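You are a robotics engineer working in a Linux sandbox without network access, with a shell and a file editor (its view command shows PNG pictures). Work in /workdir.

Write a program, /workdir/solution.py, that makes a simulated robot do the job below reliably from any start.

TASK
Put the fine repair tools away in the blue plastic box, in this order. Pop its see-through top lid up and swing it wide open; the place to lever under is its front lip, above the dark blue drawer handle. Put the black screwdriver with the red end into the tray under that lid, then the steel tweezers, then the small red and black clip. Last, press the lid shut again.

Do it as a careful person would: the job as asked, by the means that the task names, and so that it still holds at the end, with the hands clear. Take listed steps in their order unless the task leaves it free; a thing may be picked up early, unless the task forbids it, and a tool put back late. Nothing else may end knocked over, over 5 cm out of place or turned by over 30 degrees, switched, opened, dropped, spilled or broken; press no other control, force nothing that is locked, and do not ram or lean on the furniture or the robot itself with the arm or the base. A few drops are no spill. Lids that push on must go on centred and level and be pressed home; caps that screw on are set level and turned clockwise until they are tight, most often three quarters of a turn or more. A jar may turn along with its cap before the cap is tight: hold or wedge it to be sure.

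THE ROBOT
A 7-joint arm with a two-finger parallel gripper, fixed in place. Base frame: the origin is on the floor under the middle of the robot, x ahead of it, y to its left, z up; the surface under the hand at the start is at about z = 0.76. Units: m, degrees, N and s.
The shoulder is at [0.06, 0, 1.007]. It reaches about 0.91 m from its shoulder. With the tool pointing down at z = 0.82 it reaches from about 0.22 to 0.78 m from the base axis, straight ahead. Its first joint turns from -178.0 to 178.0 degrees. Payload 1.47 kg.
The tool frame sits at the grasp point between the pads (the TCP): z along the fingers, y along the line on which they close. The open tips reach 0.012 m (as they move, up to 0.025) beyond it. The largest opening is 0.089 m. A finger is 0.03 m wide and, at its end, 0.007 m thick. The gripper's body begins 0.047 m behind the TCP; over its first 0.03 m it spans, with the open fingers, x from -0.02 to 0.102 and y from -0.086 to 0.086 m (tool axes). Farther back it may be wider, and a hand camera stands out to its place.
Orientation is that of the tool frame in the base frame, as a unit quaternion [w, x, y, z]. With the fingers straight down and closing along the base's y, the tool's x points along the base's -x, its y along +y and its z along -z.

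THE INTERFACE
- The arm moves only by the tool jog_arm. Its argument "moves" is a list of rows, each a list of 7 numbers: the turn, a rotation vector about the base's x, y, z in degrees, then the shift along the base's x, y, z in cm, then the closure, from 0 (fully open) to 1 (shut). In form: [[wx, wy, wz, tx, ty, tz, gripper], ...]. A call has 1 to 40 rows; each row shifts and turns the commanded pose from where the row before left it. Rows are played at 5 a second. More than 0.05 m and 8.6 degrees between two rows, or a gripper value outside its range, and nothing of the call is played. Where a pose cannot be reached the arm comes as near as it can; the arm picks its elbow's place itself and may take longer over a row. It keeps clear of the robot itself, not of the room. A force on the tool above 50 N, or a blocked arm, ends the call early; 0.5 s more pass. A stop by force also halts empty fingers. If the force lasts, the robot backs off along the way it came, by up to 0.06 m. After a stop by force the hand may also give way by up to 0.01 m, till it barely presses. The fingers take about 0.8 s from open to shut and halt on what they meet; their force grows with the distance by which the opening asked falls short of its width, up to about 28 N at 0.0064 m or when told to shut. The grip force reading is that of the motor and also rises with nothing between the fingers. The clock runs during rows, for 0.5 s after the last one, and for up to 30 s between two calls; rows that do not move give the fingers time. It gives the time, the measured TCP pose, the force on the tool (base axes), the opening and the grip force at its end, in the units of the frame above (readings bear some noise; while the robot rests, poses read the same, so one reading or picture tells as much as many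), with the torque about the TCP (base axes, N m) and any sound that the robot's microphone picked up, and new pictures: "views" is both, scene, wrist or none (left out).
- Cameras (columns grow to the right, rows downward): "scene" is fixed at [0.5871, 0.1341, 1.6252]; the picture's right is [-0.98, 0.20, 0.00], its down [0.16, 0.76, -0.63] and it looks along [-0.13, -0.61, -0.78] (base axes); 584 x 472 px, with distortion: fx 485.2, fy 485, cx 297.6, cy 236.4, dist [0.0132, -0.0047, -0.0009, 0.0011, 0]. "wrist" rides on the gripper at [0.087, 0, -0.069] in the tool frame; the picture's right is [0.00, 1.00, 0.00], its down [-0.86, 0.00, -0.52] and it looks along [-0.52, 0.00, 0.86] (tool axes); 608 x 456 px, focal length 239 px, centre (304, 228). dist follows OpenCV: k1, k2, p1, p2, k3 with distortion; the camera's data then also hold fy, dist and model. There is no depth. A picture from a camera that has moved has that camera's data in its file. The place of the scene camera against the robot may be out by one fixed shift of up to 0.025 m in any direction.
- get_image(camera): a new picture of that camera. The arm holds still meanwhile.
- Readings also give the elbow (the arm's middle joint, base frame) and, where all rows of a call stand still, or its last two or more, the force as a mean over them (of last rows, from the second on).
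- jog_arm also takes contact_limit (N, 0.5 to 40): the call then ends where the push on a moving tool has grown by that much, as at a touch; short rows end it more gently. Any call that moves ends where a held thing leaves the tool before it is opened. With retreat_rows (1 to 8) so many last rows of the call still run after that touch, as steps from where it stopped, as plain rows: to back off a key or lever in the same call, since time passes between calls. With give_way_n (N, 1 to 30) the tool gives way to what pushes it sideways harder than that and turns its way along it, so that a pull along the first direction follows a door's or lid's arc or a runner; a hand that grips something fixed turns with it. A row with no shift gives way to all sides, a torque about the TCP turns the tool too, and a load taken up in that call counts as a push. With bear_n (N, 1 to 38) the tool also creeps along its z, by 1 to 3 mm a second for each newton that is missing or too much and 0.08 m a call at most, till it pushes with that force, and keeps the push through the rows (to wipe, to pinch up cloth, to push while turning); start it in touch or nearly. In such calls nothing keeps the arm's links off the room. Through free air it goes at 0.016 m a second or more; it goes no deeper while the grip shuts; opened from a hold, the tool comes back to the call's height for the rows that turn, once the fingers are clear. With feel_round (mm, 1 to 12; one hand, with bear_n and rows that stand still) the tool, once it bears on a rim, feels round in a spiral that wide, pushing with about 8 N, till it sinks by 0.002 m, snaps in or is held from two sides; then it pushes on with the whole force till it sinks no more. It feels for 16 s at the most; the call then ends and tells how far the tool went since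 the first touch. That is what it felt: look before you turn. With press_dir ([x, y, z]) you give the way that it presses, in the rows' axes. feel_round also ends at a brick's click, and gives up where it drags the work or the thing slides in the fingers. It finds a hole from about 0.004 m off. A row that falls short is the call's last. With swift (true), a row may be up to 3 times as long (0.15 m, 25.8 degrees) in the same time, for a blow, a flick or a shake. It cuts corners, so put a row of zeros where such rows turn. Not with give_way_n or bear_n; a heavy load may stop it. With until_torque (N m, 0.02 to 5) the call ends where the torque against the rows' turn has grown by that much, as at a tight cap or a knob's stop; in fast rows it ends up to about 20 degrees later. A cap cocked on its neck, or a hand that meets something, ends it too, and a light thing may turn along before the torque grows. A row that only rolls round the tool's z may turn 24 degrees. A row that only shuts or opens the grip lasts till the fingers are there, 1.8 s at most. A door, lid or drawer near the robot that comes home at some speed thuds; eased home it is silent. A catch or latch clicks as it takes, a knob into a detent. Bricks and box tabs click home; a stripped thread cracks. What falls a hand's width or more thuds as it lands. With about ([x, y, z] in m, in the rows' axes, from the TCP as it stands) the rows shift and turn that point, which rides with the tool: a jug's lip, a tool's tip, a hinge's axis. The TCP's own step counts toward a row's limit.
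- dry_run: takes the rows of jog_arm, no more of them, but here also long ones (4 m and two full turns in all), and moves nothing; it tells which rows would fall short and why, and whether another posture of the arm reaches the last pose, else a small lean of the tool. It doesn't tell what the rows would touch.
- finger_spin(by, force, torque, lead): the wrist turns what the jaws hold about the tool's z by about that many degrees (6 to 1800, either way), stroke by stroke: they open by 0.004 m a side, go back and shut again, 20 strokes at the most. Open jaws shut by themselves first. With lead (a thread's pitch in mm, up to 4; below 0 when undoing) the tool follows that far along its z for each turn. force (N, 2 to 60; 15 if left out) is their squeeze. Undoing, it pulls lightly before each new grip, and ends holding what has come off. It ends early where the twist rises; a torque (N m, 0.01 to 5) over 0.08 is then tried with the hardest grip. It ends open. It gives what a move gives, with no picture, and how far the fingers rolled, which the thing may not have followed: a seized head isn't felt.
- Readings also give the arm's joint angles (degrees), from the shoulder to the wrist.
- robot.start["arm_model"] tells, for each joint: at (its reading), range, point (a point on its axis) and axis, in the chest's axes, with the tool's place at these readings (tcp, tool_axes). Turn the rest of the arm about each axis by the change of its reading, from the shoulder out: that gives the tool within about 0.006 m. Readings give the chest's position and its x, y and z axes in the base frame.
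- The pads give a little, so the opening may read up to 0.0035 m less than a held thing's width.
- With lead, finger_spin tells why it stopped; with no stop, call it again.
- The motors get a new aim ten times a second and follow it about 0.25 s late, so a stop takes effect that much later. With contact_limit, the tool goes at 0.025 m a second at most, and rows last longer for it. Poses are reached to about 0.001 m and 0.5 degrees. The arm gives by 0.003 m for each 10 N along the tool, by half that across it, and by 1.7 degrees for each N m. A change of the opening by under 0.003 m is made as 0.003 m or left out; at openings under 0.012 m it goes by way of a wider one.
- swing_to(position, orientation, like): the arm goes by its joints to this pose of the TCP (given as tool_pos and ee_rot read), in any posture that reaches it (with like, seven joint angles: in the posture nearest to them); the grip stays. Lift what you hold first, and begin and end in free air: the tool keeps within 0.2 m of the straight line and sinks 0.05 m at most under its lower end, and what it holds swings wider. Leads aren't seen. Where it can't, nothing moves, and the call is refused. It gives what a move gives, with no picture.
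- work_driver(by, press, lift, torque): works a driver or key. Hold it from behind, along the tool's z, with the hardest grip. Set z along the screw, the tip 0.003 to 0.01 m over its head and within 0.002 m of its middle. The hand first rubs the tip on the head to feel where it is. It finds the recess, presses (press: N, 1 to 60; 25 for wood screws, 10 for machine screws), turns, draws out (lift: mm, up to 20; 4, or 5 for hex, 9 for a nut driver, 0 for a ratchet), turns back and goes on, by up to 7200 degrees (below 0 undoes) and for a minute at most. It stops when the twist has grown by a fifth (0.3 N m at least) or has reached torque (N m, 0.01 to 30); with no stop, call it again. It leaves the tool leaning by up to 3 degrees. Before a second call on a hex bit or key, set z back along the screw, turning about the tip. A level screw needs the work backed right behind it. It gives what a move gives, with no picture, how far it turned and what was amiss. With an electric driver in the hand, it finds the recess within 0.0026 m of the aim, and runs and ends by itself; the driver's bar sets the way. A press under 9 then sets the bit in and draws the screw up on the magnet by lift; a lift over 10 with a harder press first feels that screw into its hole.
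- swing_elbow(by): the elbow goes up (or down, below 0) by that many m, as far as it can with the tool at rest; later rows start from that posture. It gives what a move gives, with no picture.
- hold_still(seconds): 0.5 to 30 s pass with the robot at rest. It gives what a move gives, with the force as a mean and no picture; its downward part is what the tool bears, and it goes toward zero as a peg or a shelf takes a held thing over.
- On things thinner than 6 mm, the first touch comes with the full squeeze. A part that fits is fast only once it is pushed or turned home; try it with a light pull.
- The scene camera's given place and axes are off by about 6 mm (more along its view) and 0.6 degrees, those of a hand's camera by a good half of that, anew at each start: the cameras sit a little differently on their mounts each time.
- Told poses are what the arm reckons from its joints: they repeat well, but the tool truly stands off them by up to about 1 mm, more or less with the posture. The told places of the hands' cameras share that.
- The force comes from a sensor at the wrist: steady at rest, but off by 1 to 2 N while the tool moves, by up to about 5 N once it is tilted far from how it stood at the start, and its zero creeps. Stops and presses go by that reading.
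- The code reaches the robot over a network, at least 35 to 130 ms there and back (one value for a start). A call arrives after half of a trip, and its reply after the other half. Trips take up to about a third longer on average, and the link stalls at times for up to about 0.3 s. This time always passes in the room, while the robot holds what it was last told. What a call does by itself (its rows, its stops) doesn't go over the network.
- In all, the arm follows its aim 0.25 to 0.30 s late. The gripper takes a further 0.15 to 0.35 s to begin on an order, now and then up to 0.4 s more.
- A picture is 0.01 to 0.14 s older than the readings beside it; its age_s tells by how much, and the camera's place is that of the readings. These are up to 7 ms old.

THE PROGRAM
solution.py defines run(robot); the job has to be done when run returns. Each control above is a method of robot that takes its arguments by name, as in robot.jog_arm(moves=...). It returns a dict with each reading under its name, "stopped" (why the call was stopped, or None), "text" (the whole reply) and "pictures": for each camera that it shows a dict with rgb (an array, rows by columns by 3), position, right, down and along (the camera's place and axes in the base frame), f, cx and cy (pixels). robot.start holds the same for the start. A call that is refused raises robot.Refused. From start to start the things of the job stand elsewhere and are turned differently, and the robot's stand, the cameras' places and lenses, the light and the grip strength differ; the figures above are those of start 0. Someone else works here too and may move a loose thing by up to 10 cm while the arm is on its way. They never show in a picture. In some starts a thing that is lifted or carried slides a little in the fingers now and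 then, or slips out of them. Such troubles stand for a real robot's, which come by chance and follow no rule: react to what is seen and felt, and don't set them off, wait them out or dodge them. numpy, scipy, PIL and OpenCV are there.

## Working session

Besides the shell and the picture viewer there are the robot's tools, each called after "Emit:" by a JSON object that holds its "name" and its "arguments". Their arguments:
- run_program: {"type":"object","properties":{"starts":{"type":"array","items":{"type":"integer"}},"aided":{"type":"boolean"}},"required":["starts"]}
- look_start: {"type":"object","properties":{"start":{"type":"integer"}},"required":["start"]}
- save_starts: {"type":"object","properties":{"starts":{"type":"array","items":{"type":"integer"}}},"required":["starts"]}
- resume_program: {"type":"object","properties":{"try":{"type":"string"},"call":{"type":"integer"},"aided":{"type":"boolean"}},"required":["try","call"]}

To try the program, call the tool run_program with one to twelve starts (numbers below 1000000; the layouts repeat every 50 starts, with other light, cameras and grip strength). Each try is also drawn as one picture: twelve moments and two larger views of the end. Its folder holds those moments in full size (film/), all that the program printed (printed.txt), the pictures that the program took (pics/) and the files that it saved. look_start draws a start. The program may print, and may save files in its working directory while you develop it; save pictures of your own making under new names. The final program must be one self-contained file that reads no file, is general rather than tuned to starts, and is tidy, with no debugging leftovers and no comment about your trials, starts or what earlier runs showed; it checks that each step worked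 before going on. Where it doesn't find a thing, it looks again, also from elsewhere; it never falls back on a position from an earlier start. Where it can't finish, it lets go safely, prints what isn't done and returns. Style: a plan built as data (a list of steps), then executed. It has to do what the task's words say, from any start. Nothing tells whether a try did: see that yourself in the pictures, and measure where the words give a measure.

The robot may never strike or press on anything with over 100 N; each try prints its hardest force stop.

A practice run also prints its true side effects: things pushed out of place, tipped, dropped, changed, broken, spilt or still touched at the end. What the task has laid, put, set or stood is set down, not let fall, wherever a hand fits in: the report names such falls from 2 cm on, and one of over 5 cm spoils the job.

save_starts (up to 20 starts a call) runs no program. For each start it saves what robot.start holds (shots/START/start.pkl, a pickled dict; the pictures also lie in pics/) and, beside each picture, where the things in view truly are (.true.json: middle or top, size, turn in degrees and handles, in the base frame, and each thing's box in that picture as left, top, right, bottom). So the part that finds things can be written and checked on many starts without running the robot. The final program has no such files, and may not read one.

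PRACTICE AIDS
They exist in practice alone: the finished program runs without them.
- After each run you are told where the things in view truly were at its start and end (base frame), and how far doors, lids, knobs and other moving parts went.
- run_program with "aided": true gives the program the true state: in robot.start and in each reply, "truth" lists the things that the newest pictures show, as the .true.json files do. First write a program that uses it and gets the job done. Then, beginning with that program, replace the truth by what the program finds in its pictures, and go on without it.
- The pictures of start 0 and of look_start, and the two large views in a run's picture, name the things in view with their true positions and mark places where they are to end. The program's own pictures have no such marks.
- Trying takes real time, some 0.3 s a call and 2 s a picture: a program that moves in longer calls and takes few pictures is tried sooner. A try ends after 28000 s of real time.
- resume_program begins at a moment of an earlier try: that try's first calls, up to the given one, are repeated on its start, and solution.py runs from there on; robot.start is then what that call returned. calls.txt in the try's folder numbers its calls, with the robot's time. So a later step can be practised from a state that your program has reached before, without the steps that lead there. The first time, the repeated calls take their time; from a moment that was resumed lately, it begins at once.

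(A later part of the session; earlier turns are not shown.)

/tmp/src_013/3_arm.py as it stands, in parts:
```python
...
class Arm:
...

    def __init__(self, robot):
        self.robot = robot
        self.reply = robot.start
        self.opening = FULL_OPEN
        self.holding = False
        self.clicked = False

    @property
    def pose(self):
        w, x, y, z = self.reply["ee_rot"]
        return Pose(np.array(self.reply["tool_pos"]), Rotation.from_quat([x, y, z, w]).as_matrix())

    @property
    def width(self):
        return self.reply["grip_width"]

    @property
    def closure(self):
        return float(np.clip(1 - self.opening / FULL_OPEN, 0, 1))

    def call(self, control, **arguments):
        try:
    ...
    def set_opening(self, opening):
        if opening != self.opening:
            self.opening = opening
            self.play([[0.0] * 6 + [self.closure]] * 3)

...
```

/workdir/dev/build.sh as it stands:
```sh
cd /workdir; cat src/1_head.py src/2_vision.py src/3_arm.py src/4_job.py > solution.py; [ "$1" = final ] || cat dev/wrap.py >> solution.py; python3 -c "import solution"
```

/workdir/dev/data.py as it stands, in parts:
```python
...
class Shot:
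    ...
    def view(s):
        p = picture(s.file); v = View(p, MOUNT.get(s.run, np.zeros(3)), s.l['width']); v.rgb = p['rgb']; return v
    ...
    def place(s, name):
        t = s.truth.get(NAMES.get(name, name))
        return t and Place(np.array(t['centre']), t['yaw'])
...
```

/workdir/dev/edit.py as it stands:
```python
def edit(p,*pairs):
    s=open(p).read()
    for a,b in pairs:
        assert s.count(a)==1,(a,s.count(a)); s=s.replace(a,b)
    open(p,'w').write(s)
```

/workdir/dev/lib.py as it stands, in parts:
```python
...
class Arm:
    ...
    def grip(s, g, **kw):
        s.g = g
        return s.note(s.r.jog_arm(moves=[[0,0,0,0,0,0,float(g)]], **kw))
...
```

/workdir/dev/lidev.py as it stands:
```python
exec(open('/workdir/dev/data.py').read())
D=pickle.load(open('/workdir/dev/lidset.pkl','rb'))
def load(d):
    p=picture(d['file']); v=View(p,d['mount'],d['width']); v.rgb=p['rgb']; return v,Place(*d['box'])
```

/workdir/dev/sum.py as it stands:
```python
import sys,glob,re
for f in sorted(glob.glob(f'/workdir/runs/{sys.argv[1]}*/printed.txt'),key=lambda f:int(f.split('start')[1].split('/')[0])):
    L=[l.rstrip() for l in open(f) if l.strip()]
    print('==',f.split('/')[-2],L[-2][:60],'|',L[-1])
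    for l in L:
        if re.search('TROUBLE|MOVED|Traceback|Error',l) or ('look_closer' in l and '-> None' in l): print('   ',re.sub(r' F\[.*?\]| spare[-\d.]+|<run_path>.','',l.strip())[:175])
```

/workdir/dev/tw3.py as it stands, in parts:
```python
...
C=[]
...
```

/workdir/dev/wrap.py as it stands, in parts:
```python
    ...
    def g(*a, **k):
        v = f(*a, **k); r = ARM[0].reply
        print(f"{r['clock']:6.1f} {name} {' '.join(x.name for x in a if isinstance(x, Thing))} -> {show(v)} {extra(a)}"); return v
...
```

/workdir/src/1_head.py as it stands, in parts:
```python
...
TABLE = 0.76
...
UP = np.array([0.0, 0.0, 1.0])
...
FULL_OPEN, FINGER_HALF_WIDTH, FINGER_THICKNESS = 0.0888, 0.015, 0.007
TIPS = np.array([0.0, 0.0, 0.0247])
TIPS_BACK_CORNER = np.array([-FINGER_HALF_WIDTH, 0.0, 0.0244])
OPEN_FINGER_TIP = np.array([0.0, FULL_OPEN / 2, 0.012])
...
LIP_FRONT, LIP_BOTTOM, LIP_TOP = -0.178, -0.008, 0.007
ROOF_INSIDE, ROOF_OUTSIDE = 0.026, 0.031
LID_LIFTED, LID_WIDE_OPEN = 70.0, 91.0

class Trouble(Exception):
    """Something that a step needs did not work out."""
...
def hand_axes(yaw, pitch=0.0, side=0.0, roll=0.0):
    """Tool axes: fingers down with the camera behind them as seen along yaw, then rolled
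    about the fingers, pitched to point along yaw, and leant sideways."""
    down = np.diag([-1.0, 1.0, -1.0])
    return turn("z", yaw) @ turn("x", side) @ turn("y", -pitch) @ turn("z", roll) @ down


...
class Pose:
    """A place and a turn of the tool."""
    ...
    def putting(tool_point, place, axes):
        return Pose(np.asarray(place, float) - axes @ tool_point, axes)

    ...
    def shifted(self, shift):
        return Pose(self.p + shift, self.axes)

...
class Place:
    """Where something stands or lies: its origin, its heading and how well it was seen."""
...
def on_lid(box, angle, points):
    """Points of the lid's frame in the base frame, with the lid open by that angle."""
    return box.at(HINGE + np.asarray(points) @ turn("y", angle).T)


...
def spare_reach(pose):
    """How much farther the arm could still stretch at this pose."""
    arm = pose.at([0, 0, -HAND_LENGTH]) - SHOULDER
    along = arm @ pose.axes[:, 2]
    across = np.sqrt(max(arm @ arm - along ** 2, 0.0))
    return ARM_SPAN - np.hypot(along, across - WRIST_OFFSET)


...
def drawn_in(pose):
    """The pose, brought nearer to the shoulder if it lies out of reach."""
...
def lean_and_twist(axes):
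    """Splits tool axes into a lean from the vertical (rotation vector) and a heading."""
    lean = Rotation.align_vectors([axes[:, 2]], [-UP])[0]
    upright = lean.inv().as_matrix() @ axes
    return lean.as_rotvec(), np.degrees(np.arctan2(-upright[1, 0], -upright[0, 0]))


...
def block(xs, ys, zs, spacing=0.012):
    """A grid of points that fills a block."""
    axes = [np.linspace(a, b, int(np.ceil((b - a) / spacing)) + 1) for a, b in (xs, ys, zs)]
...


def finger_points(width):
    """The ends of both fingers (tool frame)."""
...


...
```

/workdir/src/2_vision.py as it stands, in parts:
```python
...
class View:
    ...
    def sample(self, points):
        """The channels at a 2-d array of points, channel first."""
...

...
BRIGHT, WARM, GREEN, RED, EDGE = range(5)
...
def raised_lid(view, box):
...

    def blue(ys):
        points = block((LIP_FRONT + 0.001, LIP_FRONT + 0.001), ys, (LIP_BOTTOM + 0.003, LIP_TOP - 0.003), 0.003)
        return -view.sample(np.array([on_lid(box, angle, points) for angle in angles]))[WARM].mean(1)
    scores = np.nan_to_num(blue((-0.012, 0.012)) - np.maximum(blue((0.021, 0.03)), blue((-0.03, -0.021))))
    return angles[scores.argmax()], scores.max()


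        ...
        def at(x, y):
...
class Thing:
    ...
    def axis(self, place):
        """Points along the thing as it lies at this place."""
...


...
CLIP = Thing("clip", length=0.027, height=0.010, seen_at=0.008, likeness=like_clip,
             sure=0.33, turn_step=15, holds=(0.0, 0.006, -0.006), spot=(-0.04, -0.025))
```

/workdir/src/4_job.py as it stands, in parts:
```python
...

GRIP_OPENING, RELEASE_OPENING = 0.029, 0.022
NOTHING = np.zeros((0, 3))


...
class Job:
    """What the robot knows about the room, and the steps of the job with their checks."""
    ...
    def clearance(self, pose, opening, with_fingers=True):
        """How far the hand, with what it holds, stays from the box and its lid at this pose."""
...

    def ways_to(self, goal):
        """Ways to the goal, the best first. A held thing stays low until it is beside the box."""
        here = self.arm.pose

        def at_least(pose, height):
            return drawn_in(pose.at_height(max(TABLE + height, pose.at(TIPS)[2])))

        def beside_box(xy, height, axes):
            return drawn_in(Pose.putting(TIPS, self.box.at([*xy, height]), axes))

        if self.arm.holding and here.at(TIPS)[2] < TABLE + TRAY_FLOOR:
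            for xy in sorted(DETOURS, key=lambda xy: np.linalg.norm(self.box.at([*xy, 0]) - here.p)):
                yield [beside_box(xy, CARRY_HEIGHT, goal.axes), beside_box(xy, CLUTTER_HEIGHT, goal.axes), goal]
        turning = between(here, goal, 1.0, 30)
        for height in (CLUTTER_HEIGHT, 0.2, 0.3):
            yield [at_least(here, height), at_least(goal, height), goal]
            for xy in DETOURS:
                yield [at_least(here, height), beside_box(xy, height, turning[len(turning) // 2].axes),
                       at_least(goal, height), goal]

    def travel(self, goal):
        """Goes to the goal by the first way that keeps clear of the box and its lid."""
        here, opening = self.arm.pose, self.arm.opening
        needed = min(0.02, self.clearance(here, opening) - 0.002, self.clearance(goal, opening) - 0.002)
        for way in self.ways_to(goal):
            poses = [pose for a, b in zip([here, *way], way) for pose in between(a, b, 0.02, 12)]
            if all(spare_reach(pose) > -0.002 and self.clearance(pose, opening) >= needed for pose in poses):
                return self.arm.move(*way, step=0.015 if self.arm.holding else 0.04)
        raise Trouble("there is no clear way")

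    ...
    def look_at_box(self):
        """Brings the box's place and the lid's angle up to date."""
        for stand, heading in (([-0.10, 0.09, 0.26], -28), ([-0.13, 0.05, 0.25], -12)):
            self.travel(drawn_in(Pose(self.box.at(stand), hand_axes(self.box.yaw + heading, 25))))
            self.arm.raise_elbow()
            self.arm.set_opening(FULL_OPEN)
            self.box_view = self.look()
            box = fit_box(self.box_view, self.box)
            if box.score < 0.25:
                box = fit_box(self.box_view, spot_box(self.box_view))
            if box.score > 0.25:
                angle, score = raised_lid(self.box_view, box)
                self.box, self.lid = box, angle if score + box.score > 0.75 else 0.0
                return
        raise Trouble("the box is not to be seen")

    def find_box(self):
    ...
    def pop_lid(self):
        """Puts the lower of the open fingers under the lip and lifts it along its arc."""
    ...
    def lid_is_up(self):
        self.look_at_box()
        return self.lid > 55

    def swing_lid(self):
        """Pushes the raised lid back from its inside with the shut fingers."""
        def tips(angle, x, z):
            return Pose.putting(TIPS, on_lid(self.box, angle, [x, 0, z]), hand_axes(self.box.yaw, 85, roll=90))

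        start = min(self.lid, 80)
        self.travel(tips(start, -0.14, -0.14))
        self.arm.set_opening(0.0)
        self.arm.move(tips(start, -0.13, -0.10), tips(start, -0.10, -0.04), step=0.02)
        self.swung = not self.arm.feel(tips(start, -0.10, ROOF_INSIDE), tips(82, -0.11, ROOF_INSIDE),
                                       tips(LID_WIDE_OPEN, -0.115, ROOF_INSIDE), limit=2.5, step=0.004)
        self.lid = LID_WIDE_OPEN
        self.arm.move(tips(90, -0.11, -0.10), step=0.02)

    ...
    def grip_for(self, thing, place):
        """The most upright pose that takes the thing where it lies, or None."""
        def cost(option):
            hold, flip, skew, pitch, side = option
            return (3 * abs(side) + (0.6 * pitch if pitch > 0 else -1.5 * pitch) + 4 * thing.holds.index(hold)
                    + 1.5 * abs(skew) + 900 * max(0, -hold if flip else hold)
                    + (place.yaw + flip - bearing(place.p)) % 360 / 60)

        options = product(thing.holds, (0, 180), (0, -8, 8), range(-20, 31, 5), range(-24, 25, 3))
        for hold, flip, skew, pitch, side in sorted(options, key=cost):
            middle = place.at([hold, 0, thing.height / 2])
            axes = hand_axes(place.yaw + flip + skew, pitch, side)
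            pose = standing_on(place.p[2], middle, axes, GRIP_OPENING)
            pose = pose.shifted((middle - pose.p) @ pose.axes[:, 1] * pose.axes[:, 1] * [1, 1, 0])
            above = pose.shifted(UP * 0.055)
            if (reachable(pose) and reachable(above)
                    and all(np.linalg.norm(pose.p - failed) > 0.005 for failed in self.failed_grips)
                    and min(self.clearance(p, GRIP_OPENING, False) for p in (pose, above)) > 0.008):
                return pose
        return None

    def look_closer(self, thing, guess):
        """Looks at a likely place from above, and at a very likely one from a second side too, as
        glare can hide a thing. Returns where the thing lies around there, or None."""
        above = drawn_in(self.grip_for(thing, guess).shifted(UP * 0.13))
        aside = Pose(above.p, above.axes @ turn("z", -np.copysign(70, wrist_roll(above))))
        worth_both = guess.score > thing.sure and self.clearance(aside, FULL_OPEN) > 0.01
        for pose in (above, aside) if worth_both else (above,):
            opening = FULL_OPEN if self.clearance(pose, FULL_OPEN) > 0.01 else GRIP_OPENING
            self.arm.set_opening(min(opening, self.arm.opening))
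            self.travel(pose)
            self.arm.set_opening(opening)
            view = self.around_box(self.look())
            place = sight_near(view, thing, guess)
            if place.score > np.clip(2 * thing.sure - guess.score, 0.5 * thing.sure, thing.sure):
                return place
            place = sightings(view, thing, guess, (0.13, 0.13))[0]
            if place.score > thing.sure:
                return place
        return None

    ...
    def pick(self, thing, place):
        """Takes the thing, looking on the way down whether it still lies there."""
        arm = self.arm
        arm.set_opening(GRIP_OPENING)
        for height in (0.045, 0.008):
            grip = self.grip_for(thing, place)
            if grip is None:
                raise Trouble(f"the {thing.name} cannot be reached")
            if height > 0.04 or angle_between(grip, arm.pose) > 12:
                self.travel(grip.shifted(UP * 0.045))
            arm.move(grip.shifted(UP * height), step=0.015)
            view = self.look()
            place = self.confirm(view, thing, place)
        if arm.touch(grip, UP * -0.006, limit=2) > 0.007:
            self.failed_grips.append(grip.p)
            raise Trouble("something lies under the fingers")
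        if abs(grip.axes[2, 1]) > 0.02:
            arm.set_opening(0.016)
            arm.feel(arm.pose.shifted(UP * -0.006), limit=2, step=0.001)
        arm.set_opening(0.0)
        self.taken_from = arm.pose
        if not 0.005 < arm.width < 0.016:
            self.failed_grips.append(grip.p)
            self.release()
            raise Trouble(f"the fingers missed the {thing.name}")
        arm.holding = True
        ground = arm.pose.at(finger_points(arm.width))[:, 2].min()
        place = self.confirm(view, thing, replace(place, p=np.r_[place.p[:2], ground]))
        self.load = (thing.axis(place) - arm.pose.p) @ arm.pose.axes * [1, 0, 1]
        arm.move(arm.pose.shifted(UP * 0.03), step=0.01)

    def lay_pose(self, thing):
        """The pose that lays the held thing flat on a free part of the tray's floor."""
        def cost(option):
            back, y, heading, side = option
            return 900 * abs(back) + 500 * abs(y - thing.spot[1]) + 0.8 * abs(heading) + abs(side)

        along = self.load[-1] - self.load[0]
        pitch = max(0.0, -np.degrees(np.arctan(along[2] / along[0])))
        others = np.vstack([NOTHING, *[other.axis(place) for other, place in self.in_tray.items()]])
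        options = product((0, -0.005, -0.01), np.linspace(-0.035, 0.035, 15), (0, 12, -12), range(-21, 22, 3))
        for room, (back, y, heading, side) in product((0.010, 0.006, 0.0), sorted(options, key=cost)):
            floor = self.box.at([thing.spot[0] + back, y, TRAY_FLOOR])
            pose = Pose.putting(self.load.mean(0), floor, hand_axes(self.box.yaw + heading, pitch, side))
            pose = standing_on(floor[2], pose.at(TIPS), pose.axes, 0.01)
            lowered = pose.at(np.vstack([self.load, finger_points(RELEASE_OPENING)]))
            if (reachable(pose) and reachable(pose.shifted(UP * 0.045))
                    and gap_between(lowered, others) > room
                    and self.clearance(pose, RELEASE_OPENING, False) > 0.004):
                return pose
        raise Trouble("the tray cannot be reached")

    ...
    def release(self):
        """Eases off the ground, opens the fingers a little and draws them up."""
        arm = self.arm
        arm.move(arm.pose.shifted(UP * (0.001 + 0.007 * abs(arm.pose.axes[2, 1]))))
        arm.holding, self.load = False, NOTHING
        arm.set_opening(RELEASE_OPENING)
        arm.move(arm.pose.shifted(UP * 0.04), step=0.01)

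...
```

View /workdir/v/a.png

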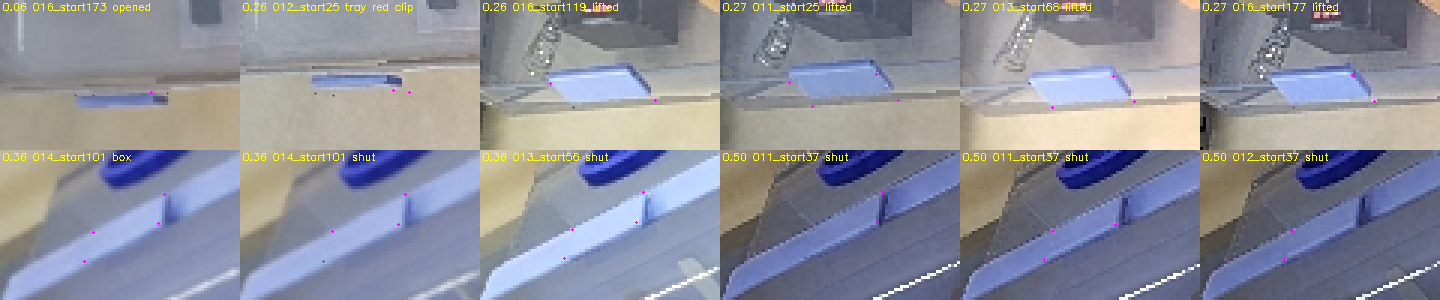

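```bash
cd /workdir && python3 - <<'E'
exec(open('/workdir/dev/lidev.py').read())
def variant(radial, lateral=(0,)):
    def raised(view, box):
        angles = np.arange(45.0, 110.0)
        def blue(shift, ys):
            points = block((LIP_FRONT, LIP_FRONT), ys, (LIP_BOTTOM + 0.003, LIP_TOP - 0.003), 0.003) + [shift+0.001,0,0]
            return -view.sample(np.array([on_lid(box, angle, points) for angle in angles]))[WARM].mean(1)
        scores = np.max([np.nan_to_num(blue(x,(-0.012, 0.012)) - np.maximum(blue(x,(0.021, 0.03)), blue(x,(-0.03, -0.021)))) for x in radial],0)
        return angles[scores.argmax()], scores.max()
    return raised
V={'old':variant([0]),'+-4':variant([-.004,-.002,0,.002,.004]),'-8..4':variant(np.arange(-.008,.005,.002)),'-6..0':variant([-.006,-.004,-.002,0])}
R={k:[] for k in V}
for d in D:
    v,b=load(d)
    for k,f in V.items(): R[k].append((d['lid'],*f(v,b),b.score))
for k,r in R.items():
    r=np.array(r); O=r[r[:,0]>40]; C=r[r[:,0]<=40]; W=O[O[:,0]>80]; U=O[O[:,0]<=80]
    print(k,'lip open',np.sort(O[:,2])[:4].round(2),'shut',np.sort(C[:,2])[-4:].round(2),'sum',np.sort(O[:,2]+O[:,3])[:2].round(2),np.sort(C[:,2]+C[:,3])[-2:].round(2))
    print('    wide err',np.percentile(W[:,1]-W[:,0],[0,2,50,98,100]),'lifted err',np.percentile(U[:,1]-U[:,0],[0,2,50,98,100]))
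E
cat dev/mc.py
```

```text
old lip open [0.06 0.26 0.26 0.27] shut [0.08 0.11 0.12 0.16] sum [0.69 0.83] [0.56 0.6 ]
    wide err [-5.8 -5.1 -2.9 -0.3  0. ] lifted err [-1.1   -0.948  0.2    1.47   2.2  ]
+-4 lip open [0.26 0.27 0.27 0.28] shut [0.16 0.19 0.19 0.23] sum [0.83 0.84] [0.64 0.66]
    wide err [-4.6   -4.104 -2.4   -0.396  0.4  ] lifted err [-0.6   -0.474  0.45   1.848  2.2  ]
-8..4 lip open [0.26 0.27 0.27 0.28] shut [0.18 0.19 0.19 0.23] sum [0.83 0.84] [0.65 0.66]
    wide err [-4.6   -4.104 -2.4   -0.396  0.4  ] lifted err [-0.6   -0.474  0.45   1.848  2.2  ]
-6..0 lip open [0.26 0.26 0.27 0.27] shut [0.17 0.19 0.19 0.23] sum [0.83 0.83] [0.64 0.66]
    wide err [-5.8 -5.1 -2.9 -0.4 -0.1] lifted err [-1.1   -0.948  0.2    1.1    2.2  ]
import sys; sys.path.insert(0,'/workdir')
exec(''.join(open(f'/workdir/src/{f}').read() for f in ('1_head.py','2_vision.py','3_arm.py','4_job.py')))
class R: start={}
rng=np.random.default_rng(int(sys.argv[1]))
bad=[];N=0
while N<int(sys.argv[2]):
    j=Job(R); j.box=Place(np.array([rng.choice([.525,.575]),rng.choice([-.42,-.47,-.52,-.57]),TABLE]),0); j.lid=91
    thing=[TWEEZERS,CLIP][rng.integers(2)]
    p=Place(np.array([rng.uniform(.17,.62),rng.uniform(-.70,-.03),TABLE]),rng.uniform(-180,180))
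    c=box_clearance(j.box,0,thing.axis(p))
    if c<0.008: continue
    N+=1
    if j.grip_for(thing,p) is None: bad.append((thing.name,j.box.local(p.p)[:2].round(3).tolist(),round(p.yaw),'gap',round(c,3),p.p[:2].round(2).tolist(),'r',round(np.linalg.norm((p.p-SHOULDER)[:2]),2)))
print(len(bad),'of',N)
for b in bad: print(b)
```

```bash
cd /workdir && python3 - <<'E'
exec(open('dev/edit.py').read())
edit('src/2_vision.py',
('''    def blue(ys):
        points = block((LIP_FRONT + 0.001, LIP_FRONT + 0.001), ys, (LIP_BOTTOM + 0.003, LIP_TOP - 0.003), 0.003)
        return -view.sample(np.array([on_lid(box, angle, points) for angle in angles]))[WARM].mean(1)
    scores = np.nan_to_num(blue((-0.012, 0.012)) - np.maximum(blue((0.021, 0.03)), blue((-0.03, -0.021))))
    return angles[scores.argmax()], scores.max()
''','''    def blue(x, ys):
        points = block((x, x), ys, (LIP_BOTTOM + 0.003, LIP_TOP - 0.003), 0.003)
        return -view.sample(np.array([on_lid(box, angle, points) for angle in angles]))[WARM].mean(1)

    def lip(x):
        return blue(x, (-0.012, 0.012)) - np.maximum(blue(x, (0.021, 0.03)), blue(x, (-0.03, -0.021)))
    scores = np.nan_to_num([lip(x) for x in LIP_FRONT + np.linspace(-0.005, 0.005, 6)]).max(0)
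    return angles[scores.argmax()], scores.max()
'''))
edit('src/4_job.py',
('''GRIP_OPENING, RELEASE_OPENING = 0.029, 0.022
NOTHING = np.zeros((0, 3))
''','''# The openings that fit round a thing, across it or, for a short one, from end to end.
ACROSS_OPENING, ENDWISE_OPENING = 0.029, 0.045
NOTHING = np.zeros((0, 3))


@dataclass(frozen=True)
class Grip(Pose):
    """A pose that takes a thing, and the opening with which the fingers come down round it."""
    opening: float
'''),
('''        needed = min(0.02, self.clearance(here, opening) - 0.002, self.clearance(goal, opening) - 0.002)
''','''        if self.clearance(goal, opening) < 0.001:
            raise Trouble("the box is in the way")
        needed = min(0.02, self.clearance(here, opening) - 0.002, self.clearance(goal, opening) - 0.002)
'''),
('''        """Brings the box's place and the lid's angle up to date."""
''','''        """Brings the box's place and the lid's angle up to date. If the lid does not seem to stand
        as it was left, it looks from a second place."""
        expected, seen = self.lid, None
'''),
('''                self.box, self.lid = box, angle if score + box.score > 0.75 else 0.0
                return
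        raise Trouble("the box is not to be seen")
''','''                self.box, seen = box, angle if score + box.score > 0.75 else 0.0
                if abs(seen - expected) < 10:
                    break
        if seen is None:
            raise Trouble("the box is not to be seen")
        self.lid = seen
'''),
('''        return self.lid > 55
''','''        return self.lid > 0
'''),
('''        start = min(self.lid, 80)
''','''        if self.lid == 0:
            self.pop_lid()
        start = min(self.lid, 80)
'''),
('''        """The most upright pose that takes the thing where it lies, or None."""
''','''        """The most upright grip that takes the thing where it lies, or None."""
'''),
('''                    + 1.5 * abs(skew) + 900 * max(0, -hold if flip else hold)
''','''                    + 1.5 * abs(skew) + 900 * max(0, -hold if flip else hold) + (20 if flip % 180 else 0)
'''),
('''        options = product(thing.holds, (0, 180), (0, -8, 8), range(-20, 31, 5), range(-24, 25, 3))
        for hold, flip, skew, pitch, side in sorted(options, key=cost):
''','''        flips = range(0, 360, 90 if thing.length < ENDWISE_OPENING else 180)
        options = product(thing.holds, flips, (0, -8, 8), range(-20, 31, 5), range(-24, 25, 3))
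        for hold, flip, skew, pitch, side in sorted(options, key=cost):
            opening = ENDWISE_OPENING if flip % 180 else ACROSS_OPENING
'''),
("middle, axes, GRIP_OPENING)","middle, axes, opening)"),
('''self.clearance(p, GRIP_OPENING, False) for p in (pose, above)) > 0.008):
                return pose
''','''self.clearance(p, opening, False) for p in (pose, above)) > 0.008):
                return Grip(pose.p, pose.axes, opening)
'''),
('''        above = drawn_in(self.grip_for(thing, guess).shifted(UP * 0.13))
''','''        grip = self.grip_for(thing, guess)
        above = drawn_in(grip.shifted(UP * 0.13))
'''),
("> 0.01 else GRIP_OPENING","> 0.01 else grip.opening"),
('''        arm.set_opening(GRIP_OPENING)
        for height''','''        for height'''),
('''            if height > 0.04 or angle_between''','''            arm.set_opening(grip.opening)
            if height > 0.04 or angle_between'''),
('''        if abs(grip.axes[2, 1]) > 0.02:
            arm.set_opening(0.016)
''','''        snug = grip.opening - 0.013
        if abs(grip.axes[2, 1]) > 0.02:
            arm.set_opening(snug)
'''),
("0.005 < arm.width < 0.016:","0.005 < arm.width < snug:"),
('''        self.load = (thing.axis(place) - arm.pose.p) @ arm.pose.axes * [1, 0, 1]
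''','''        self.load = (thing.axis(place) - arm.pose.p) @ arm.pose.axes
        self.load[:, 1] -= self.load[:, 1] if grip.opening == ACROSS_OPENING else self.load[:, 1].mean()
'''),
('''        along = self.load[-1] - self.load[0]
        pitch = max(0.0, -np.degrees(np.arctan(along[2] / along[0])))
''','''        up = UP @ self.taken_from.axes
        pitch, opening = max(0.0, np.degrees(np.arctan(up[0] / up[2]))), self.arm.loose_opening
'''),
("pose.at(TIPS), pose.axes, 0.01)","pose.at(TIPS), pose.axes, self.arm.width)"),
("finger_points(RELEASE_OPENING)]))","finger_points(opening)]))"),
("self.clearance(pose, RELEASE_OPENING, False)","self.clearance(pose, opening, False)"),
("arm.set_opening(RELEASE_OPENING)","arm.set_opening(arm.loose_opening)"),
)
edit('src/3_arm.py',
('''    @property
    def closure(self):''','''    @property
    def loose_opening(self):
        """An opening that frees what is between the fingers."""
        return max(0.022, self.width + 0.01)

    @property
    def closure(self):'''))
E
sh dev/build.sh; grep -n 'GRIP_OPENING\|RELEASE_OPENING' src/* dev/wrap.py; cat > dev/mc2.py <<'E'
import sys,time; sys.path.insert(0,'/workdir')
exec(''.join(open(f'/workdir/src/{f}').read() for f in ('1_head.py','2_vision.py','3_arm.py','4_job.py')))
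class R: start={}
rng=np.random.default_rng(1)
def show(g): return 'None' if g is None else f"h{lean_and_twist(g.axes)[1]:.0f} pitch{np.degrees(np.arcsin(-g.axes[2,0])):.0f} side{np.degrees(np.arcsin(g.axes[2,1])):.0f} open{g.opening}"
j=Job(R); j.lid=91
for by in (-.57,-.47):
  j.box=Place(np.array([.525,by,TABLE]),0)
  for name,xy in (('front47',(-.135,-.053)),('front25',(-.112,.0)),('left30',(0,.107))):
    out=[]
    for yaw in (-94,-70,-45,-20,0):
        t=time.time(); g=j.grip_for(CLIP,Place(j.box.at([*xy,0]),yaw)); out.append(f'{yaw}: {show(g)} {time.time()-t:.1f}s')
    print(by,name,' | '.join(out))
# goals of the lid steps keep clear
for bx in (.525,.575):
  for by in (-.42,-.57):
    j.box=b=Place(np.array([bx,by,TABLE]),0); o=[]
    for lid in (45,55,68,80,92):
        j.lid=lid; s=min(lid,80)
        o.append(round(j.clearance(Pose.putting(TIPS,on_lid(b,s,[-.14,0,-.14]),hand_axes(0,85,roll=90)),FULL_OPEN),3))
    for lid in (0,45,68,84,92,97):
        j.lid=lid
        def corner(angle, pitch, z=ROOF_OUTSIDE):
            y = np.interp(angle, (20, 70), (0, 0.03))
            return Pose.putting(TIPS_BACK_CORNER, on_lid(b, angle, [-0.153, y, z]), hand_axes(-25, np.interp(angle, (20, 70), (25, pitch)), roll=180))
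        s=np.clip(lid+20,60,104); p=min([p for p in range(30,66,5) if spare_reach(corner(s,p).shifted(UP*.055))>.006],default=65)
        o.append(round(j.clearance(corner(s,p).shifted(UP*.055),0),3))
    for lid in (0,45,92):
        j.lid=lid; o.append(round(j.clearance(Pose.putting(OPEN_FINGER_TIP,on_lid(b,0,[-.225,0,.1]),hand_axes(0,80,roll=90)),FULL_OPEN),3))
        o+=[round(j.clearance(drawn_in(Pose(b.at(st),hand_axes(h,25))),FULL_OPEN),3) for st,h in (([-0.10, 0.09, 0.26], -28), ([-0.13, 0.05, 0.25], -12))]
    print(bx,by,[float(x) for x in o])
E
python3 dev/mc2.py
```

```text
-0.57 front47 -94: h-4 pitch-0 side0 open0.045 0.2s | -70: h20 pitch-0 side0 open0.045 0.1s | -45: h-45 pitch25 side0 open0.029 0.1s | -20: h-20 pitch5 side0 open0.029 0.1s | 0: h-0 pitch-0 side0 open0.029 0.0s
-0.57 front25 -94: h-4 pitch15 side0 open0.045 0.5s | -70: h12 pitch25 side0 open0.045 2.2s | -45: h-40 pitch29 side12 open0.029 6.9s | -20: h-20 pitch30 side0 open0.029 0.2s | 0: h-0 pitch10 side0 open0.029 0.1s
-0.57 left30 -94: h-94 pitch5 side0 open0.029 0.0s | -70: h-70 pitch20 side0 open0.029 0.1s | -45: h-53 pitch30 side0 open0.029 1.2s | -20: h-110 pitch20 side0 open0.045 1.2s | 0: h-90 pitch-0 side0 open0.045 0.4s
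-0.47 front47 -94: h-4 pitch-0 side0 open0.045 0.3s | -70: h20 pitch-0 side0 open0.045 0.2s | -45: h-45 pitch25 side0 open0.029 0.1s | -20: h-20 pitch5 side0 open0.029 0.1s | 0: h-0 pitch-0 side0 open0.029 0.0s
-0.47 front25 -94: h-4 pitch15 side0 open0.045 0.6s | -70: h12 pitch25 side0 open0.045 2.3s | -45: h-40 pitch29 side12 open0.029 6.7s | -20: h-20 pitch30 side0 open0.029 0.2s | 0: h-0 pitch10 side0 open0.029 0.0s
-0.47 left30 -94: h-94 pitch5 side0 open0.029 0.0s | -70: h-70 pitch20 side0 open0.029 0.1s | -45: h-53 pitch30 side0 open0.029 1.5s | -20: h-110 pitch20 side0 open0.045 1.1s | 0: h-90 pitch-0 side0 open0.045 0.4s
0.525 -0.42 [0.02, 0.02, 0.028, 0.052, 0.052, 0.172, 0.087, 0.069, 0.05, 0.033, 0.026, 0.07, 0.114, 0.108, 0.079, 0.047, 0.062, 0.098, 0.144, 0.138]
0.525 -0.57 [0.02, 0.02, 0.028, 0.052, 0.052, 0.172, 0.087, 0.066, 0.045, 0.033, 0.026, 0.07, 0.114, 0.108, 0.079, 0.047, 0.062, 0.098, 0.144, 0.138]
0.575 -0.42 [0.02, 0.02, 0.028, 0.052, 0.052, 0.172, 0.087, 0.069, 0.05, 0.033, 0.026, 0.07, 0.114, 0.108, 0.079, 0.047, 0.062, 0.098, 0.144, 0.138]
0.575 -0.57 [0.02, 0.02, 0.028, 0.052, 0.052, 0.172, 0.087, 0.061, 0.04, 0.032, 0.026, 0.07, 0.114, 0.108, 0.079, 0.047, 0.062, 0.098, 0.144, 0.138]
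```

```bash
cd /workdir && python3 - <<'E'
exec(open('dev/edit.py').read())
edit('src/1_head.py',("LID_LIFTED, LID_WIDE_OPEN = 70.0, 91.0","LID_UP, LID_LIFTED, LID_WIDE_OPEN = 55.0, 70.0, 91.0"))
edit('src/4_job.py',
("return self.lid > 0\n","return self.lid >= LID_UP\n"),
("        if self.lid == 0:\n            self.pop_lid()","        if self.lid < LID_UP:\n            self.pop_lid()"),
('''        self.load = (thing.axis(place) - arm.pose.p) @ arm.pose.axes
        self.load[:, 1] -= self.load[:, 1] if grip.opening == ACROSS_OPENING else self.load[:, 1].mean()
''','''        self.load = (thing.axis(place) - arm.pose.p) @ arm.pose.axes
        if grip.opening == ACROSS_OPENING:
            self.load[:, 1] = 0.0
'''))
E
sh dev/build.sh
```

```text
(no output)
```

Emit:
{"name": "run_program", "arguments": {"starts": [119,169,173,219], "aided": true}}

```text
start 119: the program ran to its end; ended at 336 s after 118 calls; force stops 0; side effects: none; picture: runs/017_start119/film.png
truly, at the start (base frame, m): organiser lid middle [0.524, -0.57, 0.871], turned to -0.0 degrees (shut 0.0, open 95.0); precision screwdriver middle [0.737, -0.255, 0.767], turned 55.0 degrees; organiser top tray top [0.525, -0.57, 0.829], turned -92.0 degrees; steel tweezers middle [0.473, -0.312, 0.76], turned 137.0 degrees; red clip middle [0.39, -0.623, 0.765], turned -94.0 degrees
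truly, at the end (base frame, m): organiser lid middle [0.524, -0.57, 0.871], turned to -0.0 degrees (shut 0.0, open 95.0); precision screwdriver middle [0.53, -0.537, 0.834], turned 0.0 degrees; organiser top tray top [0.525, -0.57, 0.829], turned -92.0 degrees; steel tweezers middle [0.526, -0.57, 0.83], turned 1.0 degrees; red clip middle [0.491, -0.611, 0.835], turned -95.0 degrees; tweezer leg middle [0.529, -0.57, 0.834], turned to -0.0 degrees (shut 0.0, open 4.0); sim tray middle [0.479, -0.54, 0.772], turned -117.0 degrees; blue organiser box middle [0.525, -0.57, 0.804], turned -90.0 degrees; organiser drawer middle [0.52, -0.57, 0.784], slid to 0.0 (shut 0.0, open 0.117); loose phone speaker middle [0.3, -0.25, 0.762], turned -90.0 degrees; black test lead middle [0.684, -0.385, 0.765]; red test lead middle [0.712, -0.464, 0.764]; yellow box lid middle [0.7, -0.646, 0.799], turned to -0.0 degrees (shut 0.0, open 110.0); short pry tool middle [0.717, -0.397, 0.764], turned -29.0 degrees; yellow parts box middle [0.7, -0.646, 0.778], turned -113.0 degrees; smart watch middle [0.4, -0.8, 0.765], turned -90.0 degrees
truly, parts that move: organiser lid turns from 0 (shut) to 95 (open) degrees: -0 at the start, -0 to 90.9 on the way, -0 at the end; tweezer leg turns from 0 (shut) to 4 (open) degrees: -0 at the start, -0 to -0 on the way, -0 at the end; organiser drawer slides from 0 (shut) to 117 (open) mm: 0 at the start, 0 to 0 on the way, 0 at the end; outer buckle strap turns from 0 (shut) to 80 (open) degrees: -0 at the start, -0 to -0 on the way, -0 at the end; inner buckle strap turns from 0 (shut) to 80 (open) degrees: 0 at the start, 0 to 0 on the way, 0 at the end; inner tail strap turns from 0 (shut) to 80 (open) degrees: 0 at the start, 0 to 0 on the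 way, 0 at the end; outer tail strap turns from 0 (shut) to 80 (open) degrees: -0 at the start, -0 to -0 on the way, -0 at the end; yellow box lid turns from 0 (shut) to 110 (open) degrees: -0 at the start, -0 to -0 on the way, -0 at the end

start 169: the program ran to its end; ended at 454 s after 184 calls; force stops 0; side effects: none; picture: runs/017_start169/film.png
truly, at the start (base frame, m): organiser lid middle [0.524, -0.57, 0.871], turned to -0.0 degrees (shut 0.0, open 95.0); precision screwdriver middle [0.737, -0.255, 0.767], turned 55.0 degrees; organiser top tray top [0.525, -0.57, 0.829], turned -92.0 degrees; steel tweezers middle [0.473, -0.312, 0.76], turned 137.0 degrees; red clip middle [0.39, -0.623, 0.765], turned -94.0 degrees; tweezer leg middle [0.471, -0.31, 0.764], turned to -0.0 degrees (shut 0.0, open 4.0); loose phone speaker middle [0.3, -0.25, 0.762], turned -90.0 degrees
truly, at the end (base frame, m): organiser lid middle [0.523, -0.57, 0.871], turned to -0.0 degrees (shut 0.0, open 95.0); precision screwdriver middle [0.5, -0.525, 0.834], turned 0.0 degrees; organiser top tray top [0.524, -0.57, 0.829], turned -92.0 degrees; steel tweezers middle [0.525, -0.565, 0.83], turned 0.0 degrees; red clip middle [0.484, -0.6, 0.835], turned -1.0 degrees; tweezer leg middle [0.528, -0.565, 0.834], turned to -0.0 degrees (shut 0.0, open 4.0); sim tray middle [0.478, -0.539, 0.772], turned -117.0 degrees; blue organiser box middle [0.524, -0.57, 0.804], turned -90.0 degrees; organiser drawer middle [0.52, -0.57, 0.784], slid to 0.0 (shut 0.0, open 0.117); loose phone speaker middle [0.3, -0.25, 0.762], turned -90.0 degrees; black test lead middle [0.684, -0.385, 0.765]; red test lead middle [0.712, -0.464, 0.764]; yellow box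 lid middle [0.7, -0.646, 0.799], turned to -0.0 degrees (shut 0.0, open 110.0); short pry tool middle [0.717, -0.397, 0.764], turned -29.0 degrees; yellow parts box middle [0.7, -0.646, 0.778], turned -113.0 degrees; smart watch middle [0.4, -0.8, 0.765], turned -90.0 degrees
truly, parts that move: organiser lid turns from 0 (shut) to 95 (open) degrees: -0 at the start, -0 to 90.5 on the way, -0 at the end; tweezer leg turns from 0 (shut) to 4 (open) degrees: -0 at the start, -0 to -0 on the way, -0 at the end; organiser drawer slides from 0 (shut) to 117 (open) mm: 0 at the start, 0 to 0 on the way, 0 at the end; inner buckle strap turns from 0 (shut) to 80 (open) degrees: 0 at the start, 0 to 0 on the way, 0 at the end; inner tail strap turns from 0 (shut) to 80 (open) degrees: 0 at the start, 0 to 0 on the way, 0 at the end; outer tail strap turns from 0 (shut) to 80 (open) degrees: -0 at the start, -0 to -0 on the way, -0 at the end; outer buckle strap turns from 0 (shut) to 80 (open) degrees: -0 at the start, -0 to -0 on the way, -0 at the end; yellow box lid turns from 0 (shut) to 110 (open) degrees: -0 at the start, -0 to -0 on the way, -0 at the end

start 173: the program ran to its end; ended at 333 s after 121 calls; force stops 0; side effects: none; picture: runs/017_start173/film.png
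truly, at the start (base frame, m): organiser lid middle [0.524, -0.47, 0.871], turned to -0.0 degrees (shut 0.0, open 95.0); precision screwdriver middle [0.737, -0.155, 0.767], turned 55.0 degrees; organiser top tray top [0.525, -0.47, 0.829], turned -92.0 degrees; steel tweezers middle [0.383, -0.274, 0.76], turned 0.0 degrees; red clip middle [0.212, -0.103, 0.765], turned 31.0 degrees
truly, at the end (base frame, m): organiser lid middle [0.524, -0.47, 0.871], turned to -0.0 degrees (shut 0.0, open 95.0); precision screwdriver middle [0.53, -0.439, 0.834], turned -1.0 degrees; steel tweezers middle [0.529, -0.473, 0.83], turned 0.0 degrees; red clip middle [0.486, -0.508, 0.835], turned 179.0 degrees; tweezer leg middle [0.532, -0.473, 0.834], turned to -0.0 degrees (shut 0.0, open 4.0); blue organiser box middle [0.525, -0.47, 0.804], turned -90.0 degrees; organiser drawer middle [0.521, -0.47, 0.784], slid to 0.0 (shut 0.0, open 0.117); loose phone speaker middle [0.3, -0.15, 0.762], turned -90.0 degrees; black test lead middle [0.684, -0.285, 0.765]; red test lead middle [0.712, -0.364, 0.764]; yellow box lid middle [0.7, -0.546, 0.799], turned to -0.0 degrees (shut 0.0, open 110.0); short pry tool middle [0.717, -0.297, 0.764], turned -29.0 degrees; yellow parts box middle [0.7, -0.546, 0.778], turned -113.0 degrees; smart watch middle [0.4, -0.7, 0.765], turned -90.0 degrees; inner tail strap middle [0.433, -0.7, 0.761], turned to 0.0 degrees (shut 0.0, open 80.0); outer tail strap middle [0.458, -0.7, 0.761], turned to -0.0 degrees (shut 0.0, open 80.0)
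truly, parts that move: organiser lid turns from 0 (shut) to 95 (open) degrees: -0 at the start, -0 to 92.4 on the way, -0 at the end; tweezer leg turns from 0 (shut) to 4 (open) degrees: -0 at the start, -0 to -0 on the way, -0 at the end; organiser drawer slides from 0 (shut) to 117 (open) mm: 0 at the start, 0 to 0 on the way, 0 at the end; outer buckle strap turns from 0 (shut) to 80 (open) degrees: -0 at the start, -0 to -0 on the way, -0 at the end; inner buckle strap turns from 0 (shut) to 80 (open) degrees: 0 at the start, 0 to 0 on the way, 0 at the end; inner tail strap turns from 0 (shut) to 80 (open) degrees: 0 at the start, 0 to 0 on the way, 0 at the end; outer tail strap turns from 0 (shut) to 80 (open) degrees: -0 at the start, -0 to -0 on the way, -0 at the end; yellow box lid turns from 0 (shut) to 110 (open) degrees: -0 at the start, -0 to -0 on the way, -0 at the end

start 219: the program ran to its end; ended at 466 s after 183 calls; force stops 0; side effects: none; picture: runs/017_start219/film.png
truly, at the start (base frame, m): organiser lid middle [0.524, -0.57, 0.871], turned to -0.0 degrees (shut 0.0, open 95.0); precision screwdriver middle [0.737, -0.255, 0.767], turned 55.0 degrees; organiser top tray top [0.525, -0.57, 0.829], turned -92.0 degrees; steel tweezers middle [0.473, -0.312, 0.76], turned 137.0 degrees; red clip middle [0.39, -0.623, 0.765], turned -94.0 degrees
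truly, at the end (base frame, m): organiser lid middle [0.524, -0.57, 0.871], turned to -0.0 degrees (shut 0.0, open 95.0); precision screwdriver middle [0.5, -0.525, 0.834], turned 1.0 degrees; organiser top tray top [0.525, -0.57, 0.829], turned -92.0 degrees; steel tweezers middle [0.525, -0.566, 0.83], turned 1.0 degrees; red clip middle [0.484, -0.608, 0.835], turned -90.0 degrees; tweezer leg middle [0.527, -0.566, 0.834], turned to -0.0 degrees (shut 0.0, open 4.0); blue organiser box middle [0.525, -0.57, 0.804], turned -90.0 degrees; organiser drawer middle [0.521, -0.57, 0.784], slid to 0.0 (shut 0.0, open 0.117); loose phone speaker middle [0.3, -0.25, 0.762], turned -90.0 degrees; black test lead middle [0.684, -0.385, 0.765]; red test lead middle [0.712, -0.464, 0.764]; yellow box lid middle [0.7, -0.646, 0.799], turned to -0.0 degrees (shut 0.0, open 110.0); short pry tool middle [0.717, -0.397, 0.764], turned -29.0 degrees; yellow parts box middle [0.7, -0.646, 0.778], turned -113.0 degrees; smart watch middle [0.4, -0.8, 0.765], turned -90.0 degrees; inner tail strap middle [0.433, -0.8, 0.761], turned to 0.0 degrees (shut 0.0, open 80.0)
truly, parts that move: organiser lid turns from 0 (shut) to 95 (open) degrees: -0 at the start, -0 to 91.8 on the way, -0 at the end; tweezer leg turns from 0 (shut) to 4 (open) degrees: -0 at the start, -0 to 0.2 on the way, -0 at the end; organiser drawer slides from 0 (shut) to 117 (open) mm: 0 at the start, 0 to 0 on the way, 0 at the end; outer buckle strap turns from 0 (shut) to 80 (open) degrees: -0 at the start, -0 to -0 on the way, -0 at the end; inner buckle strap turns from 0 (shut) to 80 (open) degrees: 0 at the start, 0 to 0 on the way, 0 at the end; inner tail strap turns from 0 (shut) to 80 (open) degrees: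 0 at the start, 0 to 0 on the way, 0 at the end; outer tail strap turns from 0 (shut) to 80 (open) degrees: -0 at the start, -0 to -0 on the way, -0 at the end; yellow box lid turns from 0 (shut) to 110 (open) degrees: -0 at the start, -0 to -0 on the way, -0 at the end
```

```bash
cd /workdir && python3 dev/sum.py 017 | cut -c1-170; grep -v '^\s*$' runs/017_start119/printed.txt | grep -A16 'look_closer clip' | cut -c1-175
```

```text
== 017_start119 All three tools are in the tray and the lid is shut. | cpu 70 clock 336.1
== 017_start169 All three tools are in the tray and the lid is shut. | cpu 86 clock 453.5
    TROUBLE Slipped: it slipped out of the fingers <[0.4458, -0.3782, 0.7946] h2 pitch-0 side-6> w0.0 j[0, 30, -45, 115, 25, 42, 118] stopped in row 21:  stopped in row 2
    MOVED steel tweezers [0.473, -0.312, 0.76] 137.0 -> [0.459, -0.372, 0.76] 15.0 2 at tray steel tweezers
    TROUBLE Slipped: it slipped out of the fingers <[0.3407, -0.5778, 0.8827] h-0 pitch0 side-9> w0.0 j[-43, 32, -25, 88, 11, 54, 111] stopped in row 18: thud stopped in 
    MOVED red clip [0.39, -0.623, 0.765] -94.0 -> [0.311, -0.595, 0.765] -50.0 0 at tray red clip
== 017_start173 All three tools are in the tray and the lid is shut. | cpu 64 clock 332.8
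== 017_start219 All three tools are in the tray and the lid is shut. | cpu 104 clock 466.3
    TROUBLE Slipped: it slipped out of the fingers <[0.7301, -0.2631, 0.7956] h56 pitch10 side-0> w0.0 j[-22, 64, -7, 44, 17, 72, 94] stopped in row 4:   stopped in row 4
    TROUBLE Slipped: it slipped out of the fingers <[0.6648, -0.292, 0.794] h44 pitch9 side0> w0.0 j[-32, 47, 4, 74, 7, 57, 103] stopped in row 5:   stopped in row 5: the
    MOVED precision screwdriver [0.735, -0.258, 0.767] 56.0 -> [0.703, -0.271, 0.767] 51.0 120 at tray precision screwdriver
 249.6 look_closer clip -> [0.3881 -0.6218 0.760 y-90 s0.66] guess [0.3881 -0.6218 0.760 y-94 s0.65] true [0.39, -0.623, 0.765] -94.0 tilt 0
       near clip [0.3881 -0.6228 0.760 y-94 s0.67] true [0.39, -0.623, 0.765] -94.0 tilt 0
       near clip [0.3882 -0.6213 0.760 y-98 s0.54] true [0.39, -0.623, 0.765] -94.0 tilt 0
 260.7 feel  -> True <[0.3876, -0.6227, 0.7588] h-4 pitch0 side0 spare0.020> F[-0.7, 0.3, 0.1] w0.0452 j[-47, 67, -34, 50, 33, 71, 109] stopped in row 11: 
 260.7 touch  -> -0.0012 <[0.3876, -0.6227, 0.7588] h-4 pitch0 side0 spare0.020> F[-0.7, 0.3, 0.1] w0.0452 j[-47, 67, -34, 50, 33, 71, 109] stopped in row 11: 
       near clip [0.3882 -0.6213 0.760 y-98 s0.55] true [0.39, -0.623, 0.765] -94.0 tilt 0
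 264.4 pick clip -> None <[0.3876, -0.6236, 0.7603] h-4 pitch-0 side0 spare0.020> w0.0267
 264.4 lay_pose clip -> <[0.4847, -0.6062, 0.8332] h0 pitch-0 side-12 spare0.024> 
       near clip [0.4850 -0.6032 0.874 y-79 s0.28] true [0.487, -0.605, 0.879] -90.0 tilt 12
 273.2 check_load clip -> None load [0.4851 -0.6032 0.874 y0 s0.00] true [0.487, -0.605, 0.879] -90.0 tilt 12
 273.2 lay_pose clip -> <[0.4847, -0.6067, 0.8332] h0 pitch-0 side-12 spare0.024> 
 277.5 feel  -> False <[0.4849, -0.6068, 0.8392] h-0 pitch0 side-12 spare0.024> F[-0.3, 0.1, -0.2] w0.0267 j[-34, 61, -39, 53, 29, 64, 116]  
 279.7 feel  -> True <[0.4851, -0.6069, 0.834] h-0 pitch0 side-12 spare0.024> F[-0.2, 0.2, -0.3] w0.0267 j[-35, 61, -38, 53, 29, 64, 116] stopped in row 8:  
 279.7 touch  -> -0.0013 <[0.4851, -0.6069, 0.834] h-0 pitch0 side-12 spare0.024> F[-0.2, 0.2, -0.3] w0.0267 j[-35, 61, -38, 53, 29, 64, 116] stopped in row 8:  
 290.9 raised_lid  -> 89.0000 0.44059917 
 290.9 look_at_box  -> None [0.5245 -0.5687 0.760 y0 s0.64] lid 89.0 true 90.9 [0.525, -0.57, 0.804]
       sightings screwdriver [0.5271 -0.5345 0.829 y-1 s0.50] [0.4925 -0.5665 0.829 y87 s0.10] true [0.53, -0.537, 0.834] 0.0 tilt 0
```

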